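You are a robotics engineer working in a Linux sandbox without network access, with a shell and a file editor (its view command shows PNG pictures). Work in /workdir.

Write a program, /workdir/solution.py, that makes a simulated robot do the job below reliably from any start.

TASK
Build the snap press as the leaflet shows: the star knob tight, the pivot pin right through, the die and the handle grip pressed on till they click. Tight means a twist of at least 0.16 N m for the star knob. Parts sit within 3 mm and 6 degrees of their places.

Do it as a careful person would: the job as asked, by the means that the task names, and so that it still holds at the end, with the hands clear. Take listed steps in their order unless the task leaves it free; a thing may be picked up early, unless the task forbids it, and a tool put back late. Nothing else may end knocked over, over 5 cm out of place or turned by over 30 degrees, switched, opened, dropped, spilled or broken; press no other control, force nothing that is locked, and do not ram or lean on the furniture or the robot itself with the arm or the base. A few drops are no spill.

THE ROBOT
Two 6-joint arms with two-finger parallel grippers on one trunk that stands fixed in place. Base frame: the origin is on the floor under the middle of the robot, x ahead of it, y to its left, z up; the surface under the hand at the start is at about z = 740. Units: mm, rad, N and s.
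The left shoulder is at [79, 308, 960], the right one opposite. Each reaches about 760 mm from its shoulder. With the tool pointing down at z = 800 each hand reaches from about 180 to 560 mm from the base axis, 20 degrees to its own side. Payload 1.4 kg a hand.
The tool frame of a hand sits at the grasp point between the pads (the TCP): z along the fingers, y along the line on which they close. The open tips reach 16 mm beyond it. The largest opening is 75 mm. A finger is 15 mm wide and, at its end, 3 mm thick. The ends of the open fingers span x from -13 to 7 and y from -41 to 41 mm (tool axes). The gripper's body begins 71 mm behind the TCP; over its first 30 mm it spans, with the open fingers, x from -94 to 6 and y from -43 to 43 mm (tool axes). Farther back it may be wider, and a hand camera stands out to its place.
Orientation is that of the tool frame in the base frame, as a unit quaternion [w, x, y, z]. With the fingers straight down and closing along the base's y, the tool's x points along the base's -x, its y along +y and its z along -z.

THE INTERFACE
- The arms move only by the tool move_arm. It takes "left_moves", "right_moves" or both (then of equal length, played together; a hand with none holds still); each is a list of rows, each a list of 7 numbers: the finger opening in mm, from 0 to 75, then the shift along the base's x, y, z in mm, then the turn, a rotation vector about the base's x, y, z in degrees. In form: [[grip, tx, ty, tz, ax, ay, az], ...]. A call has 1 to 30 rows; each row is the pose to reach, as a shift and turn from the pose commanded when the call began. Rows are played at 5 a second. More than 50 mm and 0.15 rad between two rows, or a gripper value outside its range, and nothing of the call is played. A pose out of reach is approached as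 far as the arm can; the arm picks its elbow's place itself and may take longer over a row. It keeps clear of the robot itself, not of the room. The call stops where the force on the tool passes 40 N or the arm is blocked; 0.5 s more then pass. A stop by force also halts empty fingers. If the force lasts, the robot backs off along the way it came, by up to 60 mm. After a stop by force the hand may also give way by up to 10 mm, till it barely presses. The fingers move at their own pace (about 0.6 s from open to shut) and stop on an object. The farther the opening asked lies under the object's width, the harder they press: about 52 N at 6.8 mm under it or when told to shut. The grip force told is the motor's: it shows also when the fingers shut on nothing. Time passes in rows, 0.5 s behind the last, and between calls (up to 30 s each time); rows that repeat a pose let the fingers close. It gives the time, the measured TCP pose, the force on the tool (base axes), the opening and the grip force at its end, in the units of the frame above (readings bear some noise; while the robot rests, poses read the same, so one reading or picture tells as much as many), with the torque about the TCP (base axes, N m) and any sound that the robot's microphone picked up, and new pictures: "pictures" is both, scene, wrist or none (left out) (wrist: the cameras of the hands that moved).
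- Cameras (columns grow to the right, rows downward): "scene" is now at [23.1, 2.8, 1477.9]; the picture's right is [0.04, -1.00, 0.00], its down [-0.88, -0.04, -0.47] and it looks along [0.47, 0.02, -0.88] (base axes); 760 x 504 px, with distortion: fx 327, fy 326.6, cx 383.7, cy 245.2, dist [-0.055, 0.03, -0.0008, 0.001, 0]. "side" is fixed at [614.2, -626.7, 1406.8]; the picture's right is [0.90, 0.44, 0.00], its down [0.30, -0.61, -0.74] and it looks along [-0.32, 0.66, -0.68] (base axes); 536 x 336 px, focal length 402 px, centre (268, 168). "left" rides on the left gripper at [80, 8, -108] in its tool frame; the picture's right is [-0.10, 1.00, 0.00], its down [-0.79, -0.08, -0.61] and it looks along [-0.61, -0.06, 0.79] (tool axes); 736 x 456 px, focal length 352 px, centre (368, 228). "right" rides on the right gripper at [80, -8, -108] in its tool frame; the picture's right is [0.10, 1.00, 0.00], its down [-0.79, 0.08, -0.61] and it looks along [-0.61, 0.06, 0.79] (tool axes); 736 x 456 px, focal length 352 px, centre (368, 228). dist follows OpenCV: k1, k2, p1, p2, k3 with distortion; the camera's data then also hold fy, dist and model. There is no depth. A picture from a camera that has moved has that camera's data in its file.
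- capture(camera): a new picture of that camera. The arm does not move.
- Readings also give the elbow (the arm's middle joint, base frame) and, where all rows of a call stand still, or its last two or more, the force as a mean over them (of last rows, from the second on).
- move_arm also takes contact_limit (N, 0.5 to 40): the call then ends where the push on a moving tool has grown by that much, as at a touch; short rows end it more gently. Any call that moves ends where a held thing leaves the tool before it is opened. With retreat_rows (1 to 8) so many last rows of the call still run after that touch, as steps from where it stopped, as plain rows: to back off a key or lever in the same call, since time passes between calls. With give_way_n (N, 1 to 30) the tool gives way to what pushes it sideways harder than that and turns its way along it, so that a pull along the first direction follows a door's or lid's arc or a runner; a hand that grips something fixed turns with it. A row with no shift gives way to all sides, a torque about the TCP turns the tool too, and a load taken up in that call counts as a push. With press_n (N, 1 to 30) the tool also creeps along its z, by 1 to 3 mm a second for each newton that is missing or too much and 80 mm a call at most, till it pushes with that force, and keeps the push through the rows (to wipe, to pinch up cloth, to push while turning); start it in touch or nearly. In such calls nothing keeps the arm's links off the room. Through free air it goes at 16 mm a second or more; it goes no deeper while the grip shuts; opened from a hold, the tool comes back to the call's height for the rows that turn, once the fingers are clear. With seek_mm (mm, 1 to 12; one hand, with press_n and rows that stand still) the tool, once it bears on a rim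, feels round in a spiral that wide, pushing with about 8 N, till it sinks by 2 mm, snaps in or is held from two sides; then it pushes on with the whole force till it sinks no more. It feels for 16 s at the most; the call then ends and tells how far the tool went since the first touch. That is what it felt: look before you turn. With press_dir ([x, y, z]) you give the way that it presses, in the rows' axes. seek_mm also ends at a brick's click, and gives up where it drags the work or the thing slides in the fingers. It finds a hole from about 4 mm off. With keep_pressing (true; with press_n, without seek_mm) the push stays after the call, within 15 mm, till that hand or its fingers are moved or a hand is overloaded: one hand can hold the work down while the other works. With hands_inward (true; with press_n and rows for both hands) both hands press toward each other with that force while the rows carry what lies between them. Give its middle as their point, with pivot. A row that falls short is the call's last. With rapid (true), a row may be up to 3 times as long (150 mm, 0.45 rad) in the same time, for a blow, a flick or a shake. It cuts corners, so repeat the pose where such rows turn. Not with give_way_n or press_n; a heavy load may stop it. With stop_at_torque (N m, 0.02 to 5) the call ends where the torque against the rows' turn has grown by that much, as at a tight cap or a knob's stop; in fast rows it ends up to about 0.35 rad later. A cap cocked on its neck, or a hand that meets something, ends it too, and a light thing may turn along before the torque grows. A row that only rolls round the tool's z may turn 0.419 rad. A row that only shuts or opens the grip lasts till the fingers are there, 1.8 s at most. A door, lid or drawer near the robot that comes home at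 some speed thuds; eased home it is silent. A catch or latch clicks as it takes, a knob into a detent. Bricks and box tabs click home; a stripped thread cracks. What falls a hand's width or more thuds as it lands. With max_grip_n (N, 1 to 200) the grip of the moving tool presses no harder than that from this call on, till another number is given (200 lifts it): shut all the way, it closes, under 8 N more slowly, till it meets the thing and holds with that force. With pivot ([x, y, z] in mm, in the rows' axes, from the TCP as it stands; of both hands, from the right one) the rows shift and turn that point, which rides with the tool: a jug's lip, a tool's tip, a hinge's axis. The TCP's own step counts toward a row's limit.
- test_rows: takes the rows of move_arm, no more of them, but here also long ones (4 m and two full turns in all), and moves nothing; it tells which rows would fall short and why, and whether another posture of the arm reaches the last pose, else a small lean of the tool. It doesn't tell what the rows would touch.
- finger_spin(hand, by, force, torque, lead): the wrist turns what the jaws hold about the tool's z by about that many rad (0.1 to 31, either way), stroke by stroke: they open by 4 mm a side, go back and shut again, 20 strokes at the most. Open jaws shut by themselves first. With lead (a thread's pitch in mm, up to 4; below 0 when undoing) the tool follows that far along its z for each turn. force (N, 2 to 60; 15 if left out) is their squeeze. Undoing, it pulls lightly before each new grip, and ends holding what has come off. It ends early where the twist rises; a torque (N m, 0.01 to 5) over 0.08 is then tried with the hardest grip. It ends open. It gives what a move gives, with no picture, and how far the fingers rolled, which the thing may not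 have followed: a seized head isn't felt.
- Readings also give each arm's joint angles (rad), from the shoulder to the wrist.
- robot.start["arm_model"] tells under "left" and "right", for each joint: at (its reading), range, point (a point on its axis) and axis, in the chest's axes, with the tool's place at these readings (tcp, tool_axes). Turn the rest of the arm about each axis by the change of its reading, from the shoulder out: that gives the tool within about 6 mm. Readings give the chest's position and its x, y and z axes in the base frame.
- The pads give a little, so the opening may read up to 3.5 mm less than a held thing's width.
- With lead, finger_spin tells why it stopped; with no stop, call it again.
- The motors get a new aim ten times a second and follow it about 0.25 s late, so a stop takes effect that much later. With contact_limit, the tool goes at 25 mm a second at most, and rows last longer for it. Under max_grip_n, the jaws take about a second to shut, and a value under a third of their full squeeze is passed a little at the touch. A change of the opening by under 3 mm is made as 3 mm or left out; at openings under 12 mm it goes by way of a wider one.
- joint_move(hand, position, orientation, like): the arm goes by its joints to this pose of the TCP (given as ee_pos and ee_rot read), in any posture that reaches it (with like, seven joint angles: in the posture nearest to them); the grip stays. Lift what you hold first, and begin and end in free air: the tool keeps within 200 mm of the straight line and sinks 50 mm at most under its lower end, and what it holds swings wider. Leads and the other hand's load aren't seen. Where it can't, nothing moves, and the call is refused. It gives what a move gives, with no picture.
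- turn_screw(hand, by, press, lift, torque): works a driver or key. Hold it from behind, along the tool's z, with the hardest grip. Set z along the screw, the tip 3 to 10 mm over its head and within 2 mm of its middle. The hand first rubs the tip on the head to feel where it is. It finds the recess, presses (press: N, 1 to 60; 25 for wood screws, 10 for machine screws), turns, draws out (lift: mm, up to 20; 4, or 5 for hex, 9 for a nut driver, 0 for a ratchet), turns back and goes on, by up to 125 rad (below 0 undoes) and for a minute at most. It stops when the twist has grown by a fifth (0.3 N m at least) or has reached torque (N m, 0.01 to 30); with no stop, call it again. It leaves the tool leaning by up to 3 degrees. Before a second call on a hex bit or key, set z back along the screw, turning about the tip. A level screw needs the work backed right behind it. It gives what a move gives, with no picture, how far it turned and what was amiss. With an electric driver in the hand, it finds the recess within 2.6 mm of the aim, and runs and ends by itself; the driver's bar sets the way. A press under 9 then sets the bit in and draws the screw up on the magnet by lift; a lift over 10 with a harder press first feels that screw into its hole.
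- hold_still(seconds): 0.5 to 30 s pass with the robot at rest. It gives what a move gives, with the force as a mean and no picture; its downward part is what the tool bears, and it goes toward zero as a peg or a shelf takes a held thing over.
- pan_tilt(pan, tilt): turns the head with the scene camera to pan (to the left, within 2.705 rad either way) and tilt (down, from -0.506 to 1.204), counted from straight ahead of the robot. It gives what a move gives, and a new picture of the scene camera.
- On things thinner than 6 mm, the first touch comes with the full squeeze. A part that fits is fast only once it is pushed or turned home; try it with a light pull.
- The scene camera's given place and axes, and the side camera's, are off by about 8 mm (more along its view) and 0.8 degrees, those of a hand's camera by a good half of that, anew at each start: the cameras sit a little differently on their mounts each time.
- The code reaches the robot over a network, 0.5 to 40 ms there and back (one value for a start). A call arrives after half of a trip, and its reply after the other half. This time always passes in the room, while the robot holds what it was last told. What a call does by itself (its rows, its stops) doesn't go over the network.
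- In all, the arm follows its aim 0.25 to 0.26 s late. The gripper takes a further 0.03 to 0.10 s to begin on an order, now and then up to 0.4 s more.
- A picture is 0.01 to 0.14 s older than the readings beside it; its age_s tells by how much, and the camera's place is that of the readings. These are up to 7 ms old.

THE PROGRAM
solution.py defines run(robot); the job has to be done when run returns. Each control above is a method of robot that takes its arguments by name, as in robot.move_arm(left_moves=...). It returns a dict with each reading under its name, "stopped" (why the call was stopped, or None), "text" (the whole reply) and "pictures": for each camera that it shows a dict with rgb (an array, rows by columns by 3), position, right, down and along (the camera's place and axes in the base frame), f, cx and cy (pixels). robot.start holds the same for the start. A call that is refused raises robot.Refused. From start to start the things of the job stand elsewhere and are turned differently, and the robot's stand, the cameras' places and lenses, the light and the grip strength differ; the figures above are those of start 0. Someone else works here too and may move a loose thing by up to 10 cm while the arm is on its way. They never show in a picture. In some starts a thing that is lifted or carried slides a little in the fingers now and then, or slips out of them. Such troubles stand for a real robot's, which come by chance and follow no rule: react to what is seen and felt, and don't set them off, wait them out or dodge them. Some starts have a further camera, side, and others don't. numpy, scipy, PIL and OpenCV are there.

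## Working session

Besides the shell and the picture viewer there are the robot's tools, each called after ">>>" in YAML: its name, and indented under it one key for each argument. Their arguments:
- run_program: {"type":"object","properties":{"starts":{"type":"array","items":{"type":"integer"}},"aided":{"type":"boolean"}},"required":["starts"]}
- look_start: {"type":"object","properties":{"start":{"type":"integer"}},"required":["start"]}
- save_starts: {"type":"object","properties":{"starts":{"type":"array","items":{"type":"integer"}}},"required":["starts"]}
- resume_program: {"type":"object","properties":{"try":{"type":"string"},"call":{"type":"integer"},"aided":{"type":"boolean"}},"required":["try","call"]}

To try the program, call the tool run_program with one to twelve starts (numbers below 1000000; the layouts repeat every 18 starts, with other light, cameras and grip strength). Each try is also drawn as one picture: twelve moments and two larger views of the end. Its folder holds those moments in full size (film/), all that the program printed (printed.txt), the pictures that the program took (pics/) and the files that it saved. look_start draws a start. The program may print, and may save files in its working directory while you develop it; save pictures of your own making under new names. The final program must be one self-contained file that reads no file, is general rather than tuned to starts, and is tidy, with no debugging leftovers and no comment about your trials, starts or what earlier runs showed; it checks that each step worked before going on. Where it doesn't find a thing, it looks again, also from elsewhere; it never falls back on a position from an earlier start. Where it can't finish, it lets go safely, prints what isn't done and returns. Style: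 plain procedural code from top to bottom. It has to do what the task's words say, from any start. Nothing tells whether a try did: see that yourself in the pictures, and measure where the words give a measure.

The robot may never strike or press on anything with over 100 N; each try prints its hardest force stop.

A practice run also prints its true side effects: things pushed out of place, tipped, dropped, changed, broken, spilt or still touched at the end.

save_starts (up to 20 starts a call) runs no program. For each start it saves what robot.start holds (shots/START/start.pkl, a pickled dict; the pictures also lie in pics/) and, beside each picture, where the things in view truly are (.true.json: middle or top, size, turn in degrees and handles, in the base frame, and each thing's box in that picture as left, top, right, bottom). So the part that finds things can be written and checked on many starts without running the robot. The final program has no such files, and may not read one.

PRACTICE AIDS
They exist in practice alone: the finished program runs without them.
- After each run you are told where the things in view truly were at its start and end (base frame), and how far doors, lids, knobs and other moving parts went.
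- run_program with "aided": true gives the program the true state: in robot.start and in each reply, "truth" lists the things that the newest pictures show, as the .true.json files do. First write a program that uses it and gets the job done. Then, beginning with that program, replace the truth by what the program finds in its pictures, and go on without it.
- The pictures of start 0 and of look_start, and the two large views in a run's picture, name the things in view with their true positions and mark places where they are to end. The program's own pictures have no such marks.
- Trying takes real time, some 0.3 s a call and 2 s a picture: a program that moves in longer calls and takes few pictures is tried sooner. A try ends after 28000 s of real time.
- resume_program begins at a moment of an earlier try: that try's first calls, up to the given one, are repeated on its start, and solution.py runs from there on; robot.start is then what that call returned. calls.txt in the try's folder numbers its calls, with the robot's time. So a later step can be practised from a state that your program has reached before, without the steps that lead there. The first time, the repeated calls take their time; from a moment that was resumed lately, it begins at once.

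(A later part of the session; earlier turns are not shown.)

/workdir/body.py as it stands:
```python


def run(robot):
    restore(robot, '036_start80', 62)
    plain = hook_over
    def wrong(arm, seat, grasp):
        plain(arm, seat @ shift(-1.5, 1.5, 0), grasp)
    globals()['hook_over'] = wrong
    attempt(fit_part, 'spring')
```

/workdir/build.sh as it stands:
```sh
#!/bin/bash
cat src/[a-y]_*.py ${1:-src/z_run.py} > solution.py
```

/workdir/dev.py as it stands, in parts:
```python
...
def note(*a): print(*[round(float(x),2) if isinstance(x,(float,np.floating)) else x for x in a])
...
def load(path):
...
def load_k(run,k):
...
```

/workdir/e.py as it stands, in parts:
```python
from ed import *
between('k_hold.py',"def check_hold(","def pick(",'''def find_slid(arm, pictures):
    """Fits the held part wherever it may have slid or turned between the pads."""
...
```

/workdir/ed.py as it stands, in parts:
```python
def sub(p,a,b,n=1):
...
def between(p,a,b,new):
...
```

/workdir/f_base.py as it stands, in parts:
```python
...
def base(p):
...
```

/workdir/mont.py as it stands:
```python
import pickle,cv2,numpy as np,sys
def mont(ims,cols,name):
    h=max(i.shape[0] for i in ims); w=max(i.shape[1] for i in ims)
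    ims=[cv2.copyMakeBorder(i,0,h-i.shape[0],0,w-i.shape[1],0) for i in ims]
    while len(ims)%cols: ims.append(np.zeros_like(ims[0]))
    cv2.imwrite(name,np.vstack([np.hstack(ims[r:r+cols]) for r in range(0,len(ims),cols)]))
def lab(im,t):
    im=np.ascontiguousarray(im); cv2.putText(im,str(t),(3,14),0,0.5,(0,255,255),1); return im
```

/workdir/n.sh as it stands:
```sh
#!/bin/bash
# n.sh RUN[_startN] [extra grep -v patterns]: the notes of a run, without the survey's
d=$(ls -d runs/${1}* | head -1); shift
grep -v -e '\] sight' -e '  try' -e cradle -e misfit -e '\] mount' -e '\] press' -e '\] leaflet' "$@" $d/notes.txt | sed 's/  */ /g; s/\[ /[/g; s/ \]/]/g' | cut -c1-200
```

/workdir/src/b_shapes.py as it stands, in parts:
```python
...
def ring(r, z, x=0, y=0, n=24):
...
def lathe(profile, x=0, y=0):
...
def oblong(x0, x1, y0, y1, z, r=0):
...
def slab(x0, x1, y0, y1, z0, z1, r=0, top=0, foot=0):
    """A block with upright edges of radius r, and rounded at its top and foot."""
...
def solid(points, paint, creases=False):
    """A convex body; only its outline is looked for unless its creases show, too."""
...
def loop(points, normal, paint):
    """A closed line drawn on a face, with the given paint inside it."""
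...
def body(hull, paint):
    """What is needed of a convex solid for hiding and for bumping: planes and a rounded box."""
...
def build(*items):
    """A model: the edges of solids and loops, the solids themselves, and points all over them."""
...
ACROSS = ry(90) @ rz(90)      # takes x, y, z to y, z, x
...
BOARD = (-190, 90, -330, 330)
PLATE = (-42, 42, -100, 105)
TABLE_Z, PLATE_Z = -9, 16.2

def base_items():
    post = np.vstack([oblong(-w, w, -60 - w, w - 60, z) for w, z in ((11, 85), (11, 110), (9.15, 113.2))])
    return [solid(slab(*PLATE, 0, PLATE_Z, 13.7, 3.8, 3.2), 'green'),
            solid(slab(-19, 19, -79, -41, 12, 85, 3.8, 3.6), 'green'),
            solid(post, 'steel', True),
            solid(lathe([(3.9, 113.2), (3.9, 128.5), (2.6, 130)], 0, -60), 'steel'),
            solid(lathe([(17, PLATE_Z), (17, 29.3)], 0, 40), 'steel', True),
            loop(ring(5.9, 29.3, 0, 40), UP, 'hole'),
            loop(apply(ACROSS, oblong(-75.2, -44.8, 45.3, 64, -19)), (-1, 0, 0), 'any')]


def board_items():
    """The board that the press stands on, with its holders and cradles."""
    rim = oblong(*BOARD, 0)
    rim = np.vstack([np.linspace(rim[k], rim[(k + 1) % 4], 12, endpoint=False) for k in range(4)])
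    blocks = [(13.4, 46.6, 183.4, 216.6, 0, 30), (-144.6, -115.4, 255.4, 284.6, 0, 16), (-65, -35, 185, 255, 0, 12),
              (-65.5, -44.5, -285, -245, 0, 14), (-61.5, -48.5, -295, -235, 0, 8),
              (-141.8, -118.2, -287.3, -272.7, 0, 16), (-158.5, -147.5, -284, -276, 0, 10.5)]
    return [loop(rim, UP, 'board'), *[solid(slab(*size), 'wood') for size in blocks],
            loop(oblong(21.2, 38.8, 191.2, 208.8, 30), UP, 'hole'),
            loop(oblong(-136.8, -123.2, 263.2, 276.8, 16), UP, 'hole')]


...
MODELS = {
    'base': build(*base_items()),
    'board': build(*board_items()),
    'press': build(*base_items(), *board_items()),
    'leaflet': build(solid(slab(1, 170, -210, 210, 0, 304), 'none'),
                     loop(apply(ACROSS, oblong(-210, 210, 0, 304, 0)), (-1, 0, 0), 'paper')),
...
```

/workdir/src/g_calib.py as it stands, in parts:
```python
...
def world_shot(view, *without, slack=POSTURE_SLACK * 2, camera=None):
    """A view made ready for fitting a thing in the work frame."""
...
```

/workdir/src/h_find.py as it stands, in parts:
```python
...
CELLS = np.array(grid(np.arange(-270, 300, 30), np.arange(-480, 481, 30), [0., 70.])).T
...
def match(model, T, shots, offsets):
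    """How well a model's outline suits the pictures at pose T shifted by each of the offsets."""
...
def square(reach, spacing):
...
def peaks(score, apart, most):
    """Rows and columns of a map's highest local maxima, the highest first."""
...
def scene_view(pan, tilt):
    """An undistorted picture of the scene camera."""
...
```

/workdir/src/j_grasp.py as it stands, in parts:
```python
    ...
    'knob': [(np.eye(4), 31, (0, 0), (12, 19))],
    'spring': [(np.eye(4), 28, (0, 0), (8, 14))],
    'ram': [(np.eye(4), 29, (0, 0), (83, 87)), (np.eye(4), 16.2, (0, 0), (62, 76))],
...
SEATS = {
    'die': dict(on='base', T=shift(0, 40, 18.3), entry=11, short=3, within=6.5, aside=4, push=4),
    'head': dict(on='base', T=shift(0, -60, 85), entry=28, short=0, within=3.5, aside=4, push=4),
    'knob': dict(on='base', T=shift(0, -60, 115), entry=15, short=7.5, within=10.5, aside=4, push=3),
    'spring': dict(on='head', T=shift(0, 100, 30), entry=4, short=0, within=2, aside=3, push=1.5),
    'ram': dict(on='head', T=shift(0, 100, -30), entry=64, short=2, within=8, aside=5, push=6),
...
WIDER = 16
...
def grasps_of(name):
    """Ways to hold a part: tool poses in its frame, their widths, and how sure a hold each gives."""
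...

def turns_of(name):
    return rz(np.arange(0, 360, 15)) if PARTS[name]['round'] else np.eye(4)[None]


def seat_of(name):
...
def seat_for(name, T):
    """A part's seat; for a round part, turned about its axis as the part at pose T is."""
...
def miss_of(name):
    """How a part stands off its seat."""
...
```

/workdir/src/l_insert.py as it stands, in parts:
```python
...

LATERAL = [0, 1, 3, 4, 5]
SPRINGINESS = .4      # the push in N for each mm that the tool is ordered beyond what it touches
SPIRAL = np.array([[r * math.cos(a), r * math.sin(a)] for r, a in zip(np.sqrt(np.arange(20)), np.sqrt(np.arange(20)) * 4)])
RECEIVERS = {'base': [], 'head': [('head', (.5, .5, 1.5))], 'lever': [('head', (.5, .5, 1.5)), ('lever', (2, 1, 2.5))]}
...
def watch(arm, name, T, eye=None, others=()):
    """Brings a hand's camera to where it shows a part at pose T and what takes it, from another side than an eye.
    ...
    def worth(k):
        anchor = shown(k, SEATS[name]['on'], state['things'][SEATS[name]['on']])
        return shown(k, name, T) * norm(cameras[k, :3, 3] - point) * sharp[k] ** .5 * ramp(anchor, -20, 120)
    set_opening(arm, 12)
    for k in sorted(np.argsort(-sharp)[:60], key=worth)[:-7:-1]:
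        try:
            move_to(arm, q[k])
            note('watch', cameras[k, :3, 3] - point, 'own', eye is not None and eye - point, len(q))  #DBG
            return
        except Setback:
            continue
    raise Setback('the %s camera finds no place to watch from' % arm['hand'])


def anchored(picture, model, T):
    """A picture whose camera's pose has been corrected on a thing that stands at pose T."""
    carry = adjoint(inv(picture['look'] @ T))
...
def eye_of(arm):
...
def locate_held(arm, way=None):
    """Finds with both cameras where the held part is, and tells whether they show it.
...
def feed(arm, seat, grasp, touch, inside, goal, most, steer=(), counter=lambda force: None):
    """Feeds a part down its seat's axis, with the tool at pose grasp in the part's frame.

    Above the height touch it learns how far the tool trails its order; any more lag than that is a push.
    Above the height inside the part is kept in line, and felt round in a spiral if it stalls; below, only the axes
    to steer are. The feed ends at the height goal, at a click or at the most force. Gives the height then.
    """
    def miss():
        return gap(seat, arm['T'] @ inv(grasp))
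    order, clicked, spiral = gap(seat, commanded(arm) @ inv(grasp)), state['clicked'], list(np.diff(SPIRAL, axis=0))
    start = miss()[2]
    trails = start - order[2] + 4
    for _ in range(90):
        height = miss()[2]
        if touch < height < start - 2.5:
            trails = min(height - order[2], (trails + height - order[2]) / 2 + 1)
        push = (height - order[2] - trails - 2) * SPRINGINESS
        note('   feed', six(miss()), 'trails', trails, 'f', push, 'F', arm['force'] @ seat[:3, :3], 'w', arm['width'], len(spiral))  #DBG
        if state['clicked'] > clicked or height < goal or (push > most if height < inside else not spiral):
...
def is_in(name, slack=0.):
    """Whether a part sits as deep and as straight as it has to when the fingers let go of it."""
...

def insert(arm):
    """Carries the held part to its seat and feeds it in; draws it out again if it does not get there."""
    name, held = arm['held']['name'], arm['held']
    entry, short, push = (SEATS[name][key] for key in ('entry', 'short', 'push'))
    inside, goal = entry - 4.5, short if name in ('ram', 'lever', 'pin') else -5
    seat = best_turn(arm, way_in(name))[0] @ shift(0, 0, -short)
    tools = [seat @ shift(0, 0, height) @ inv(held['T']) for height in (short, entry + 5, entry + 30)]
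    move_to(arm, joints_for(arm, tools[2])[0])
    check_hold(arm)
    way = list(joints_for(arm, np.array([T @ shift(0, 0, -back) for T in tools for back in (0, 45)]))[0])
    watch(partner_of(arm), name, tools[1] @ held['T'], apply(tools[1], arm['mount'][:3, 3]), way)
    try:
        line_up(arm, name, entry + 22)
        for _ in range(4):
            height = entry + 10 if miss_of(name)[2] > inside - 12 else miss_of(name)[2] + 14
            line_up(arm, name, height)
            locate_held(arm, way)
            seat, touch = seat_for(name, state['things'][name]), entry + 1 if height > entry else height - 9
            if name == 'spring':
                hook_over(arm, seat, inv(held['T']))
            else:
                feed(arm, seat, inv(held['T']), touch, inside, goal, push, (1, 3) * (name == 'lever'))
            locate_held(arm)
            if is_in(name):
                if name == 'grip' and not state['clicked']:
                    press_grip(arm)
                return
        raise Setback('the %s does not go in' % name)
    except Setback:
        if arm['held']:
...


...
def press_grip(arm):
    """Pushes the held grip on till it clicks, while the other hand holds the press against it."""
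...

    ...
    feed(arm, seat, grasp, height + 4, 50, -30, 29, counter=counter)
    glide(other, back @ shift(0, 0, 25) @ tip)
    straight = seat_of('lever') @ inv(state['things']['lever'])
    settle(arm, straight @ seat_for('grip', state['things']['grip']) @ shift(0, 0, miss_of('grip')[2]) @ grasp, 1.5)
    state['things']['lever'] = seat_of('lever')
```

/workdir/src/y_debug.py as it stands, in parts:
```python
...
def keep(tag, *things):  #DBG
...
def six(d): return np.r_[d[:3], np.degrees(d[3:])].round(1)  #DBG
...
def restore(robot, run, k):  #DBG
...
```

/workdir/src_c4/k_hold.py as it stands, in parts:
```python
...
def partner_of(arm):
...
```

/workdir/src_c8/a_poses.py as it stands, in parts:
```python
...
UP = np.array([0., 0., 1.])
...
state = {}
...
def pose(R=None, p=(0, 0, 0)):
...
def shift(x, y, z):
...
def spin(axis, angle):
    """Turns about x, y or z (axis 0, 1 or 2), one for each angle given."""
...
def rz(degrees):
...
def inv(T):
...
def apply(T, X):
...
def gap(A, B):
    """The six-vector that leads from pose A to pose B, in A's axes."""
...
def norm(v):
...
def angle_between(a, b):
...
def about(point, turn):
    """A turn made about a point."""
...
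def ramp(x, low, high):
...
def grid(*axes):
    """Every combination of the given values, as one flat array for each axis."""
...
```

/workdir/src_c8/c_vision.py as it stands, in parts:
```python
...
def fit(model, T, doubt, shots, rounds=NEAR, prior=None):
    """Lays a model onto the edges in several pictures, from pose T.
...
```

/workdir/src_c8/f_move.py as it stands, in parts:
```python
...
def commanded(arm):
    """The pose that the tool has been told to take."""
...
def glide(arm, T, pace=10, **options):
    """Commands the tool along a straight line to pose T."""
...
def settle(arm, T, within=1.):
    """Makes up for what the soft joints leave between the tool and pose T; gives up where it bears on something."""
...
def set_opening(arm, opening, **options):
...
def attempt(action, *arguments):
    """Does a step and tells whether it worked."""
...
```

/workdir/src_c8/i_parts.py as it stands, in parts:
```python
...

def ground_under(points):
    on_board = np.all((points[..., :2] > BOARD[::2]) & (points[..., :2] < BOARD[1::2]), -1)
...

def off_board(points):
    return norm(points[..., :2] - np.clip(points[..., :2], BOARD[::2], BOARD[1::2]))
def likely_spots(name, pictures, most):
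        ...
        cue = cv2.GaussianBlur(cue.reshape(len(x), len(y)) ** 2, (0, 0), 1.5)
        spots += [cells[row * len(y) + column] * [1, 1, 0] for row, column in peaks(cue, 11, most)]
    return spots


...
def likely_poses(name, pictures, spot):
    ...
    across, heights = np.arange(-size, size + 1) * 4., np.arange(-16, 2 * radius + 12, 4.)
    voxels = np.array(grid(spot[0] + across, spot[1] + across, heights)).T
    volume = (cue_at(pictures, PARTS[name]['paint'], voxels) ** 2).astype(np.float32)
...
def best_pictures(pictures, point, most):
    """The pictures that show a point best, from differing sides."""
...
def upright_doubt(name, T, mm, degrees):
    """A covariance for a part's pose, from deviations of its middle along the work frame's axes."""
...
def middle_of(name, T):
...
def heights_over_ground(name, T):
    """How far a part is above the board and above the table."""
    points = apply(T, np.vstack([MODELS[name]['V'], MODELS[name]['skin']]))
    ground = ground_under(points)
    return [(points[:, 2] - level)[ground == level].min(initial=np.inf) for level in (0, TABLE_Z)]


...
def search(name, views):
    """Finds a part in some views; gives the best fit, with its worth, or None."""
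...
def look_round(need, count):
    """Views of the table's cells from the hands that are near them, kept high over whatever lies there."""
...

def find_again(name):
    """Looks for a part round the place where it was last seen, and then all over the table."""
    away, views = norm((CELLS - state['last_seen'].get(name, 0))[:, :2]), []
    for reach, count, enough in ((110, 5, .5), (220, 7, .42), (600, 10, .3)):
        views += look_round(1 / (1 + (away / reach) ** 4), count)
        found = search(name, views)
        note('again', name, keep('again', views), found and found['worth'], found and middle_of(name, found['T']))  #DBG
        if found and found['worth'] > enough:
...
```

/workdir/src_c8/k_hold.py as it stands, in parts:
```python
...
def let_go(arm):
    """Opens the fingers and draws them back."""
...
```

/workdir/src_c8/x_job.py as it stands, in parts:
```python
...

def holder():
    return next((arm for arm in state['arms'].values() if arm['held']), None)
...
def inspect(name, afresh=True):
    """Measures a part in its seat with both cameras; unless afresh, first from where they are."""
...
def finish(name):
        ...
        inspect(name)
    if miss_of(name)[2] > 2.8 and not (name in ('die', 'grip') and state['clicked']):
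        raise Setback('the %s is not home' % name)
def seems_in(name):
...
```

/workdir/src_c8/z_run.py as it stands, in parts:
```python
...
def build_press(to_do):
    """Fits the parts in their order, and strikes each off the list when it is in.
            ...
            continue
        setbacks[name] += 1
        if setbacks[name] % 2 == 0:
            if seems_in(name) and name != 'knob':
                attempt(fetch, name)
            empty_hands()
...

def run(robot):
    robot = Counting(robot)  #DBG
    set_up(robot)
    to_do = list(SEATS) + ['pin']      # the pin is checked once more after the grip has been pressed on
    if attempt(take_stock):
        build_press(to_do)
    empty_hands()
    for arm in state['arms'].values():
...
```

```bash
cd /workdir && python3 - <<'EOF'
from ed import *
# --- the grip: press, then centre
sub('l_insert.py', """    glide(other, back @ shift(0, 0, 25) @ tip)
    straight = seat_of('lever') @ inv(state['things']['lever'])
    settle(arm, straight @ seat_for('grip', state['things']['grip']) @ shift(0, 0, miss_of('grip')[2]) @ grasp, 1.5)
    state['things']['lever'] = seat_of('lever')
""", """    glide(other, back @ shift(0, 0, 25) @ tip)


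def centre_grip(arm):
    \"\"\"Swings the lever, which has some play on its pin, till the held grip stands over the middle of the base.\"\"\"
    things, pivot = state['things'], seat_of('lever')[:3, 3]
    watch(partner_of(arm), 'grip', things['grip'], eye_of(arm), [arm['q']])
    for _ in range(3):
        if not locate_held(arm):
            return
        aside = apply(inv(things['base']), middle_of('grip', things['grip']))[0]
        note('centre', aside)  #DBG
        if abs(aside) < 1:
            return
        turn = about(pivot, spin(2, aside / norm(middle_of('grip', things['grip']) - pivot)))
        things['lever'] = turn @ things['lever']
        settle(arm, turn @ arm['T'], .7)
""")
sub('l_insert.py', """            if is_in(name):
                if name == 'grip' and not state['clicked']:
                    press_grip(arm)
                return
""", """            if is_in(name):
                for _ in range(2):
                    if name == 'grip' and not state['clicked']:
                        press_grip(arm)
                return
""")
sub('l_insert.py', """    except Setback:
        if arm['held']:
            glide(arm, tools[2])
        raise
""", """    except Setback:
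        if arm['held'] and state['clicked'] and name in CLICKING:
            return
        if arm['held']:
            glide(arm, tools[2])
        raise
""")
sub('l_insert.py', "LATERAL = [0, 1, 3, 4, 5]\n", "LATERAL = [0, 1, 3, 4, 5]\nCLICKING = ('die', 'grip')\n")
sub('x_job.py', "not (name in ('die', 'grip') and state['clicked'])", "not (name in CLICKING and state['clicked'])")
sub('x_job.py', """        insert(arm)
        let_go(arm)
        inspect(name, afresh=False)
        if not seems_in(name):
""", """        insert(arm)
        if name == 'grip':
            attempt(centre_grip, arm)
        let_go(arm)
        inspect(name, afresh=False)
        if not seems_in(name):
            inspect(name)
        if not seems_in(name):
""")
# --- the lever is felt for across its slot only
sub('l_insert.py', """    order, clicked, spiral = gap(seat, commanded(arm) @ inv(grasp)), state['clicked'], list(np.diff(SPIRAL, axis=0))
""", """    order, clicked = gap(seat, commanded(arm) @ inv(grasp)), state['clicked']
    spiral = list(np.diff(SPIRAL, axis=0) * ((1.5, 0) if 1 in steer and 0 not in steer else 1))
""")
sub('l_insert.py', """    Above the height inside the part is kept in line, and felt round in a spiral if it stalls; below, only the axes
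    to steer are. The feed ends at the height goal, at a click or at the most force. Gives the height then.
""", """    Above the height inside the part is kept in line, and felt round in a spiral (over a slot, to and fro) if it stalls;
    below, only the axes to steer are. The feed ends at the height goal, at a click or at the most force. Gives the height then.
""")
# --- failed grasps
sub('j_grasp.py', """def turns_of(name):""", """def distrust(name, failed):
    \"\"\"Makes the grasps that are like a failed one less likely to be chosen.\"\"\"
    G, _, sure = grasps_of(name)
    sure *= .4 + .6 * ramp(norm(G[:, :3, 3] - failed[:3, 3]) / 12 + angle_between(G[:, :3, 2], failed[:3, 2]) / 30, .5, 1)


def turns_of(name):""")
sub('k_hold.py', """    except Setback:
        set_opening(arm, width + WIDER)
""", """    except Setback:
        if found['score'] > .4:
            distrust(name, G)
        set_opening(arm, width + WIDER)
""")
sub('j_grasp.py', "'spring': [(np.eye(4), 28, (0, 0), (8, 14))]", "'spring': [(np.eye(4), 28, (0, 0), (6, 13))]")
# --- parts that lie on the base plate, or at their seat
between('i_parts.py', "def ground_under(points):", "def off_board", '''def within(points, bounds):
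    return np.all((points[..., :2] > bounds[::2]) & (points[..., :2] < bounds[1::2]), -1)


def ground_under(points):
    on_plate = within(apply(inv(state['things']['base']), points), PLATE)
    return np.select([on_plate, within(points, BOARD)], [PLATE_Z, 0.], TABLE_Z)


''')
sub('i_parts.py', """        spots += [cells[row * len(y) + column] * [1, 1, 0] for row, column in peaks(cue, 11, most)]
    return spots
""", """        spots += [cells[row * len(y) + column] * [1, 1, 0] for row, column in peaks(cue, 11, most)]
    return [spot + UP * (PLATE_Z - TABLE_Z / 2) * (ground_under(spot) > 0) for spot in spots]
""")
sub('i_parts.py', "grid(spot[0] + across, spot[1] + across, heights)", "grid(spot[0] + across, spot[1] + across, spot[2] + heights)")
sub('i_parts.py', """    \"\"\"How far a part is above the board and above the table.\"\"\"
    points = apply(T, np.vstack([MODELS[name]['V'], MODELS[name]['skin']]))
    ground = ground_under(points)
    return [(points[:, 2] - level)[ground == level].min(initial=np.inf) for level in (0, TABLE_Z)]
""", """    \"\"\"How far a part is above the board or the base on it, and above the table.\"\"\"
    points = apply(T, np.vstack([MODELS[name]['V'], MODELS[name]['skin']]))
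    ground = ground_under(points)
    return [(points[:, 2] - ground)[over].min(initial=np.inf) for over in (ground >= 0, ground < 0)]
""")
sub('i_parts.py', """def find_again(name):
    \"\"\"Looks for a part round the place where it was last seen, and then all over the table.\"\"\"
    away, views = norm((CELLS - state['last_seen'].get(name, 0))[:, :2]), []
    for reach, count, enough in ((110, 5, .5), (220, 7, .42), (600, 10, .3)):
        views += look_round(1 / (1 + (away / reach) ** 4), count)
        found = search(name, views)
""", """def search_seat(name, views):
    \"\"\"Finds a part that has been left in or at its seat; gives the best fit, with its worth.\"\"\"
    model, seat = MODELS[name], seat_of(name)
    pictures = best_pictures([world_shot(view, name) for view in views], middle_of(name, seat), 6)
    offsets = np.array(grid(*[np.arange(-12, 13, 2)] * 2, np.arange(0, SEATS[name]['entry'] + 1, 2))).T @ seat[:3, :3].T
    score = match(model, seat, pictures, offsets)
    tries = [fit(model, T, upright_doubt(name, T, 3, 4), pictures) for T in (seat, pose(None, offsets[score.argmax()]) @ seat)]
    found = max(tries, key=merit)
    note('  at seat', name, found['score'], found['count'], six(gap(seat, found['T'])))  #DBG
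    return dict(found, worth=found['score'] * ramp(found['count'], 0, 60))


def find_again(name):
    \"\"\"Looks for a part round the place where it was last seen, and then all over the table.\"\"\"
    last = state['last_seen'].get(name, np.zeros(3))
    away, views = norm((CELLS - last)[:, :2]), []
    by_seat = SEATS[name]['on'] in state['things'] and norm(last - middle_of(name, seat_of(name))) < 110
    for reach, count, enough in ((110, 5, .5), (220, 7, .42), (600, 10, .3)):
        views += look_round(1 / (1 + (away / reach) ** 4), count)
        found = search(name, views)
        if by_seat:
            found = max(filter(None, [found, search_seat(name, views)]), key=lambda each: each['worth'])
""")
# --- following a press that has been shifted
sub('x_job.py', """def holder():""", '''def follow_press():
    """Looks with the scene camera whether the press has been shifted on its board; if so, it is followed with its parts."""
    things, (pan, tilt, camera) = state['things'], state['gaze']
    on_it = ['base'] + [name for name in SEATS if {name, SEATS[name]['on']} <= set(things) and is_in(name, 4)]
    view = dict(scene_view(pan, tilt), camera=camera)
    picture = anchored(world_shot(view, 'board', *on_it), MODELS['board'], things['board'])
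    model, old, offsets = MODELS['base'], things['base'], square(110, 2.5)
    turned = old @ rz(np.arange(-30, 31, 3))
    scores = np.array([match(model, T, [picture], offsets) for T in turned])
    k, j = np.unravel_index(scores.argmax(), scores.shape)
    there, here = [fit(model, T, upright_doubt('base', T, (mm, mm, .3), (.1, .1, mm)), [picture])
                   for T, mm in ((pose(None, offsets[j]) @ turned[k], 3), (old, 1))]
    moved = norm(apply(there['T'], model['V']) - apply(old, model['V'])).max()
    note('base', keep('base', [view]), moved, there['score'], here['score'], six(gap(old, there['T'])))  #DBG
    if moved > 5 and there['score'] > max(.3, 1.2 * here['score']):
        new = pose(None, there['T'][:3, 3] * [1, 1, 0]) @ spin(2, math.atan2(there['T'][1, 0], there['T'][0, 0]))
        things.update({name: new @ inv(old) @ things[name] for name in on_it})
        MODELS['press'] = build(*base_items(new), *board_items())


def holder():''')
between('b_shapes.py', "def base_items():", "def board_items", '''def base_items(T=np.eye(4)):
    """The base of the press, standing upright at pose T."""
    post = np.vstack([oblong(-w, w, -60 - w, w - 60, z) for w, z in ((11, 85), (11, 110), (9.15, 113.2))])
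    items = [solid(slab(*PLATE, 0, PLATE_Z, 13.7, 3.8, 3.2), 'green'),
             solid(slab(-19, 19, -79, -41, 12, 85, 3.8, 3.6), 'green'),
             solid(post, 'steel', True),
             solid(lathe([(3.9, 113.2), (3.9, 128.5), (2.6, 130)], 0, -60), 'steel'),
             solid(lathe([(17, PLATE_Z), (17, 29.3)], 0, 40), 'steel', True),
             loop(ring(5.9, 29.3, 0, 40), UP, 'hole'),
             loop(apply(ACROSS, oblong(-75.2, -44.8, 45.3, 64, -19)), -T[:3, 0], 'any')]
    return [dict(item, V=apply(T, item['V'])) for item in items]


''')
sub('z_run.py', """        setbacks[name] += 1
""", """        setbacks[name] += 1
        if all([attempt(park, arm) for arm in state['arms'].values()]):
            follow_press()
""")
EOF
cat > t31.py <<'EOF'
from dev import *
import dev
from PIL import Image
# follow_press offline: the film's last picture of start 91 against the state before the press was dragged
import json
for run in ('039_start91','039_start90'):
    sv=[k for k in glob.glob('runs/%s/k*_survey.pkl'%run)][0]
    views=load_k(run,int(sv.split('/k')[-1][:3]))[0]; scene=views[0]
    print(run, sorted(os.listdir('runs/%s/pics'%run))[:3], len(os.listdir('runs/%s/pics'%run)), Image.open(sorted(glob.glob('runs/%s/film/*.png'%run))[-1]).size, scene['rgb'].shape)
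EOF
python3 t31.py
```

```text
039_start91 ['000_left.json', '000_left.png', '000_right.json'] 752 (640, 400) (504, 760, 3)
039_start90 ['000_left.json', '000_left.png', '000_right.json'] 554 (640, 400) (504, 760, 3)
```

```bash
cd /workdir && cat >> src/y_debug.py <<'EOF'
def old_gaze(run):  #DBG
    import glob  #DBG
    state['gaze'] = .05, 1.02, pickle.load(open(glob.glob('/workdir/runs/%s*/k*_survey.pkl' % run)[0], 'rb'))[1][0]['camera']  #DBG
EOF
python3 - <<'EOF'
z=open('/workdir/src/z_run.py').read()
z=z[:z.index('def run(robot)')]
open('/workdir/body.py','w').write(z+'''def run(robot):
    restore(robot, '039_start91', 137); old_gaze('039_start91')
    for arm in state['arms'].values(): attempt(park, arm)
    follow_press()
    build_press(['grip', 'pin'])
    for arm in state['arms'].values(): attempt(park, arm)
''')
EOF
./build.sh body.py
```

```text
(no output)
```

>>> resume_program:
  try: "039_start91"
  call: 922

```text
start 91: the program crashed; ended at 1344 s after 3 calls; force stops 0; side effects: press grip is still touched; picture: runs/040_start91/film.png
truly, at the start (base frame, mm): press head middle [504.0, -245.0, 792.0], turned 60.0 degrees; return spring middle [231.0, 110.0, 754.0], turned 146.0 degrees; press ram middle [219.0, 14.0, 785.0], turned -63.0 degrees; press lever middle [380.0, -237.0, 769.0], turned 72.0 degrees; pivot pin middle [300.0, -280.0, 767.0], turned -90.0 degrees; lower die middle [337.0, 272.0, 761.0], turned 30.0 degrees; star knob middle [226.0, -129.0, 751.0], turned 75.0 degrees; handle grip middle [385.0, 220.0, 766.0], turned 177.0 degrees; snap press work board middle [385.0, 0.0, 759.0], turned -90.0 degrees; snap press base middle [435.0, 2.0, 814.0], turned -90.0 degrees
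truly, at the end (base frame, mm): press head middle [460.0, 28.0, 877.0], turned -85.0 degrees; return spring middle [456.0, 78.0, 874.0], turned -87.0 degrees; press ram middle [456.0, 78.0, 849.0], turned -27.0 degrees; press lever middle [452.0, 92.0, 906.0], turned 94.0 degrees; pivot pin middle [455.0, 40.0, 906.0], turned -85.0 degrees; lower die middle [459.0, 79.0, 779.0], turned -79.0 degrees; star knob middle [464.0, -21.0, 876.0], turned 101.0 degrees; handle grip middle [231.0, 451.0, 1011.0], turned -139.0 degrees; coiled strap middle [311.0, 581.0, 749.0], turned 90.0 degrees; folded orange pouch middle [410.0, 565.0, 749.0], turned -96.0 degrees; pink mailer right inner wall middle [360.0, 706.0, 741.0], turned to 0.0 degrees (shut 90.0, open 0.0); folded green pouch middle [510.0, 600.0, 749.0], turned -86.0 degrees; pink mailer right wall top middle [360.0, 740.0, 741.0], turned to 0.0 degrees (shut 90.0, open 0.0); pink mailer right front ear middle [274.0, 783.0, 741.0], turned to -0.0 degrees (shut 90.0, open 0.0); pink mailer right outer wall middle [360.0, 773.0, 741.0], turned to -0.0 degrees (shut 90.0, open 0.0)
truly, parts that move: pink mailer right inner wall turns from 90 (shut) to 0 (open) degrees: 0 at the start, 0 to 0 on the way, 0 at the end; pink mailer right wall top turns from 90 (shut) to 0 (open) degrees: 0 at the start, 0 to 0 on the way, 0 at the end; pink mailer right front ear turns from 90 (shut) to 0 (open) degrees: -0 at the start, -0 to -0 on the way, -0 at the end; pink mailer right outer wall turns from 90 (shut) to 0 (open) degrees: -0 at the start, -0 to -0 on the way, -0 at the end
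Traceback (most recent call last):
  File "solution.py", line 2586, in run
    follow_press()
    ~~~~~~~~~~~~^^
  File "solution.py", line 2410, in follow_press
    picture = anchored(world_shot(view, 'board', *on_it), MODELS['board'], things['board'])
  File "solution.py", line 2057, in anchored
    note('   anchor', picture['view']['hand'], found['score'], found['count'], six(gap(T, found['T'])))  #DBG
                      ~~~~~~~~~~~~~~~^^^^^^^^
KeyError: 'hand'
```

```bash
cd /workdir && ./n.sh 040 -e anchor -e 'hold ' -e ' feed' -e watch -e receiver | cut -c1-170
```

```text
[719 1] restored 922 [array([0., -0., -0., -0., -0., 0.]), array([0., -0., 0., 0., 0., -0.])]
```

```bash
cd /workdir && sed -i "s/note('   anchor', picture\['view'\]\['hand'\]/note('   anchor', picture['view'].get('hand')/" src/l_insert.py && ./build.sh body.py && grep -n "'   anchor'" solution.py | cut -c1-100
```

```text
2057:    note('   anchor', picture['view'].get('hand'), found['score'], found['count'], six(gap(T, f
```

>>> resume_program:
  try: "039_start91"
  call: 922

```text
start 91: the program ran to its end; ended at 1483 s after 122 calls; force stops 0; side effects: none; picture: runs/041_start91/film.png
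truly, at the start (base frame, mm): press head middle [504.0, -245.0, 792.0], turned 60.0 degrees; return spring middle [231.0, 110.0, 754.0], turned 146.0 degrees; press ram middle [219.0, 14.0, 785.0], turned -63.0 degrees; press lever middle [380.0, -237.0, 769.0], turned 72.0 degrees; pivot pin middle [300.0, -280.0, 767.0], turned -90.0 degrees; lower die middle [337.0, 272.0, 761.0], turned 30.0 degrees; star knob middle [226.0, -129.0, 751.0], turned 75.0 degrees; handle grip middle [385.0, 220.0, 766.0], turned 177.0 degrees; snap press work board middle [385.0, 0.0, 759.0], turned -90.0 degrees; snap press base middle [435.0, 2.0, 814.0], turned -90.0 degrees
truly, at the end (base frame, mm): press head middle [461.0, 28.0, 877.0], turned -87.0 degrees; return spring middle [459.0, 78.0, 874.0], turned -88.0 degrees; press ram middle [458.0, 78.0, 849.0], turned -29.0 degrees; press lever middle [460.0, 93.0, 906.0], turned 87.0 degrees; pivot pin middle [456.0, 40.0, 907.0], turned -85.0 degrees; lower die middle [459.0, 79.0, 779.0], turned -78.0 degrees; star knob middle [464.0, -21.0, 876.0], turned 101.0 degrees; handle grip middle [459.0, 165.0, 905.0], turned -180.0 degrees; coiled strap middle [311.0, 581.0, 749.0], turned 90.0 degrees; folded orange pouch middle [410.0, 565.0, 749.0], turned -96.0 degrees; pink mailer right inner wall middle [360.0, 706.0, 741.0], turned to 0.0 degrees (shut 90.0, open 0.0); folded green pouch middle [510.0, 600.0, 749.0], turned -86.0 degrees; pink mailer right wall top middle [360.0, 740.0, 741.0], turned to 0.0 degrees (shut 90.0, open 0.0); pink mailer right front ear middle [274.0, 783.0, 741.0], turned to -0.0 degrees (shut 90.0, open 0.0); pink mailer right outer wall middle [360.0, 773.0, 741.0], turned to -0.0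 degrees (shut 90.0, open 0.0)
truly, parts that move: pink mailer right inner wall turns from 90 (shut) to 0 (open) degrees: 0 at the start, 0 to 0 on the way, 0 at the end; pink mailer right front ear turns from 90 (shut) to 0 (open) degrees: -0 at the start, -0 to -0 on the way, -0 at the end; pink mailer right wall top turns from 90 (shut) to 0 (open) degrees: 0 at the start, 0 to 0 on the way, 0 at the end; pink mailer right outer wall turns from 90 (shut) to 0 (open) degrees: -0 at the start, -0 to -0 on the way, -0 at the end
```

```bash
cd /workdir && ./n.sh 041 -e 'anchor [lr]' -e 'hold ' -e ' feed' -e watch -e receiver | cut -c1-170
```

```text
[719 1] restored 922 [array([0., -0., -0., -0., -0., 0.]), array([0., -0., 0., 0., 0., -0.])]
[721 1] anchor None 0.78 267 [-0.2 -0.3 -0.1 0.1 0. -0.]
[721 1] base k138@925 53.42 0.41 0.06 [28.5 39.7 -0. 0. -0. 2.9]
[725 2] measure grip k141@933 0.73 [100, 99] [0.75 0.74] by [3. -1.5 -1.9 0.2 1.2 -0.1] seat [3.2 -0.5 63.8 -0.9 1.3 0.] sd [0.96 0.84 0.84]
[727 3] measure grip k143@937 0.73 [102, 100] [0.74 0.74] by [0.1 0.4 -0.2 0. -0.1 0.1] seat [0.2 0.7 64.9 0.1 0. -0.] sd [0.98 0.85 0.85]
[729 3] measure grip k145@941 0.72 [101, 103] [0.74 0.73] by [1. -0.7 -0.3 0.1 -0.3 0.1] seat [3.3 -0.9 53.8 1. 0.6 -0.] sd [0.32 0.7 0.48]
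[731 4] measure grip k147@947 0.69 [100, 103, 110] [0.74 0.75 0.63] by [-0.1 1.2 1. -0.4 0.2 -0.3] seat [2.6 -0.4 55.8 0.4 0. -0.] sd [0.29 0.24 0.24]
[750 5] eased [0.4 -0.2 1. 0.2 -0.4 0.] [1.17 0.83 0.04]
[750 5] measure grip k149@968 0.71 [102, 112] [0.77 0.69] by [0.7 -0.2 -0. -0. -0.1 0.5] seat [-0.7 -0.1 1.3 0.7 -1.3 0.] sd [0.5 0.19 0.24]
[750 5] fingertip right 0.93 15.56
[767 5] TEXT ['heard: snap'] {}
[769 5] eased [-0.5 -0.6 -1.1 -0.2 0.3 -0.2] [-0.11 2.02 1.65]
[772 7] measure grip k151@994 0.74 [100, 77] [0.75 0.77] by [-0. 0. 1.7 0.2 0.2 -0.1] seat [-0. -0.1 -0.4 -0.1 -0.2 0.] sd [0.26 0.29 0.34]
[772 7] centre -12.31
[777 7] measure grip k153@1001 0.76 [100, 81] [0.75 0.81] by [-1.2 0.4 -0.6 -0. 0.2 -0.] seat [0.1 -0.4 -0.4 0.2 0.1 0.] sd [0.25 0.28 0.33]
[777 7] centre 0.46
[780 7] measure grip k154@1006 0.76 [116, 108] [0.76 0.78] by [0.2 -1.1 0.1 -0.3 0.1 -0.4] seat [0.5 -0.9 -1.2 0. 0. 0.] sd [0.26 0.66 0.45]
[780 7] DONE grip k155@1006 [-0. -1. -1.2 0. -0. 0.] True
[784 9] measure pin k156@1014 0.26 [36, 42] [0.39 0.16] by [2.9 -0.3 3.4 -0. 0.1 -0.2] seat [1.5 -1.9 2.1 -1.7 -0.7 -0.] sd [1.64 1.37 1.13]
[784 9] fingertip right 0.99 4.28
[801 10] eased [0. -0.6 3. -0.2 0.1 0.1] [2. -1.56 0.96]
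[806 12] measure pin k157@1041 0.49 [54, 45] [0.48 0.55] by [0.5 -0. -0.1 1. -1.3 -0.7] seat [0.4 -0.9 1.1 -0.8 -1.7 -0.] sd [1.01 1.01 0.27]
[806 12] DONE pin k158@1041 [1. -0.3 1.1 0.7 -1.8 -0.] True
```

```bash
cd /workdir && ./n.sh 041 -e 'hold ' -e ' feed' | sed -n '/^\[772/,/DONE pin/p' | cut -c1-130; python3 - <<'EOF'
from dev import *
for k in (151,153,154,155,158):
    d=load_k('041_start91',k); t=state['things']; B=inv(t['base'])
    g=d[2] if len(d)>2 else t['grip']
    print(k,'grip',apply(B,middle_of('grip',g)).round(1),'lever',apply(B,middle_of('lever',t['lever'])).round(1),'head',six(miss_of('head')))
EOF
python3 vk.py 041_start91 153,154,156 grip -f -p
```

```text
[772 6] watch [77.03 -71.84 103.69] own [-136.66 66.05 64.3] 1129
[772 7] anchor left 0.52 123 [-3.6 -2.1 1.7 -0.1 -0.2 -0.2]
[772 7] anchor right 0.0 0 [0. 0. 0. 0. 0. 0.]
[772 7] receiver head 0.53 31 [-0.1 -0.3 -0. -0. 0. 1.1]
[772 7] receiver lever 0.79 125 [-0.3 -0.2 -0.1 -0.1 0.1 2.9]
[772 7] anchor left 0.67 45 [0.5 -0.9 -0.7 0.1 0. 0.]
[772 7] anchor right 0.85 78 [-2.6 -1. -0.1 -0. 0.2 0.1]
[772 7] measure grip k151@994 0.74 [100, 77] [0.75 0.77] by [-0. 0. 1.7 0.2 0.2 -0.1] seat [-0. -0.1 -0.4 -0.1 -0.2 0.] sd [0.26 0
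[772 7] centre -12.31
[777 7] anchor left 0.49 124 [-2.5 -0.5 1.6 -0.1 -0.2 -0.]
[777 7] anchor right 0.0 0 [0. 0. 0. 0. 0. 0.]
[777 7] receiver head 0.55 32 [-0. -0.3 -0. -0.1 0. 1.1]
[777 7] receiver lever 0.7 150 [-0.3 -0.4 -0.1 -0.3 -0.1 -2.9]
[777 7] anchor left 0.6 53 [0.5 -1.3 -0.7 0.2 0. -0.]
[777 7] anchor right 0.73 97 [-2.8 -1.7 -0.2 -0.1 0.1 0.]
[777 7] measure grip k153@1001 0.76 [100, 81] [0.75 0.81] by [-1.2 0.4 -0.6 -0. 0.2 -0.] seat [0.1 -0.4 -0.4 0.2 0.1 0.] sd [0.25 
[777 7] centre 0.46
[780 7] anchor left 0.5 105 [-2.2 0.6 0.8 -0.1 -0.1 0.]
[780 7] anchor right 0.0 0 [0. 0. 0. 0. 0. 0.]
[780 7] receiver head 0.55 27 [-0.1 -0.2 0. 0.1 0. 1.2]
[780 7] receiver lever 0.73 130 [-0.3 -0.3 0.1 -0.7 -0.2 -2.8]
[780 7] anchor left 0.61 34 [0.2 -0.8 0.1 0.1 0. -0.1]
[780 7] anchor right 0.76 95 [-2.4 -1.5 -0.1 -0.1 0.1 0.]
[780 7] measure grip k154@1006 0.76 [116, 108] [0.76 0.78] by [0.2 -1.1 0.1 -0.3 0.1 -0.4] seat [0.5 -0.9 -1.2 0. 0. 0.] sd [0.26 
[780 7] DONE grip k155@1006 [-0. -1. -1.2 0. -0. 0.] True
[782 8] watch [-163.73 10.31 -58.73] own [-157.35 184.75 74.81] 379
[784 9] watch [-5.37 -154.84 13.49] own [-164.17 11.95 -58.44] 685
[784 9] anchor left 0.0 0 [0. 0. 0. 0. 0. 0.]
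[784 9] anchor right 0.0 0 [0. 0. 0. 0. 0. 0.]
[784 9] receiver head 0.58 257 [-0. -0.5 0.1 0.1 -0. 0.1]
[784 9] anchor left 0.44 164 [0.1 -2.8 1.9 -0.5 -0. -1.1]
[784 9] anchor right 0.09 97 [-1.4 -0.7 -0.1 0.1 -0.1 0.3]
[784 9] measure pin k156@1014 0.26 [36, 42] [0.39 0.16] by [2.9 -0.3 3.4 -0. 0.1 -0.2] seat [1.5 -1.9 2.1 -1.7 -0.7 -0.] sd [1.64 
[784 9] fingertip right 0.99 4.28
[801 10] eased [0. -0.6 3. -0.2 0.1 0.1] [2. -1.56 0.96]
[804 11] watch [-88.02 -90.34 67.17] own [-303.58 345.12 202.32] 803
[806 12] watch [-95.89 -80.9 -77.2] own [-87.43 -87.62 69.47] 234
[806 12] anchor left 0.0 0 [0. 0. 0. 0. 0. 0.]
[806 12] anchor right 0.0 0 [0. 0. 0. 0. 0. 0.]
[806 12] receiver head 0.61 314 [-0.5 -0.2 0.1 0.1 0.1 0.7]
[806 12] anchor left 0.63 150 [-2.7 -1.1 0.6 0.3 0.2 0.1]
[806 12] anchor right 0.59 167 [-0.8 -0. -0.8 -0.4 0. -0.]
[806 12] measure pin k157@1041 0.49 [54, 45] [0.48 0.55] by [0.5 -0. -0.1 1. -1.3 -0.7] seat [0.4 -0.9 1.1 -0.8 -1.7 -0.] sd [1.01
[806 12] DONE pin k158@1041 [1. -0.3 1.1 0.7 -1.8 -0.] True
151 grip [-12.3 126.3 157.2] lever [ -6.4  55.  157.6] head [-0.1 -0.3  0.2 -0.2  0.1  1.8]
153 grip [  0.5 126.5 157.4] lever [ -1.   54.9 157.5] head [-0.1 -0.3  0.2 -0.2  0.1  1.8]
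154 grip [  0.7 125.8 157. ] lever [ -1.1  55.  157.2] head [-0.1 -0.3  0.2 -0.2  0.1  1.8]
155 grip [  0.7 125.8 157. ] lever [ -1.1  55.  157.2] head [-0.1 -0.3  0.2 -0.2  0.1  1.8]
158 grip [  0.7 125.8 157. ] lever [ -1.1  55.  157.2] head [-0.5 -0.2  0.1  0.1  0.1  0.7]
```

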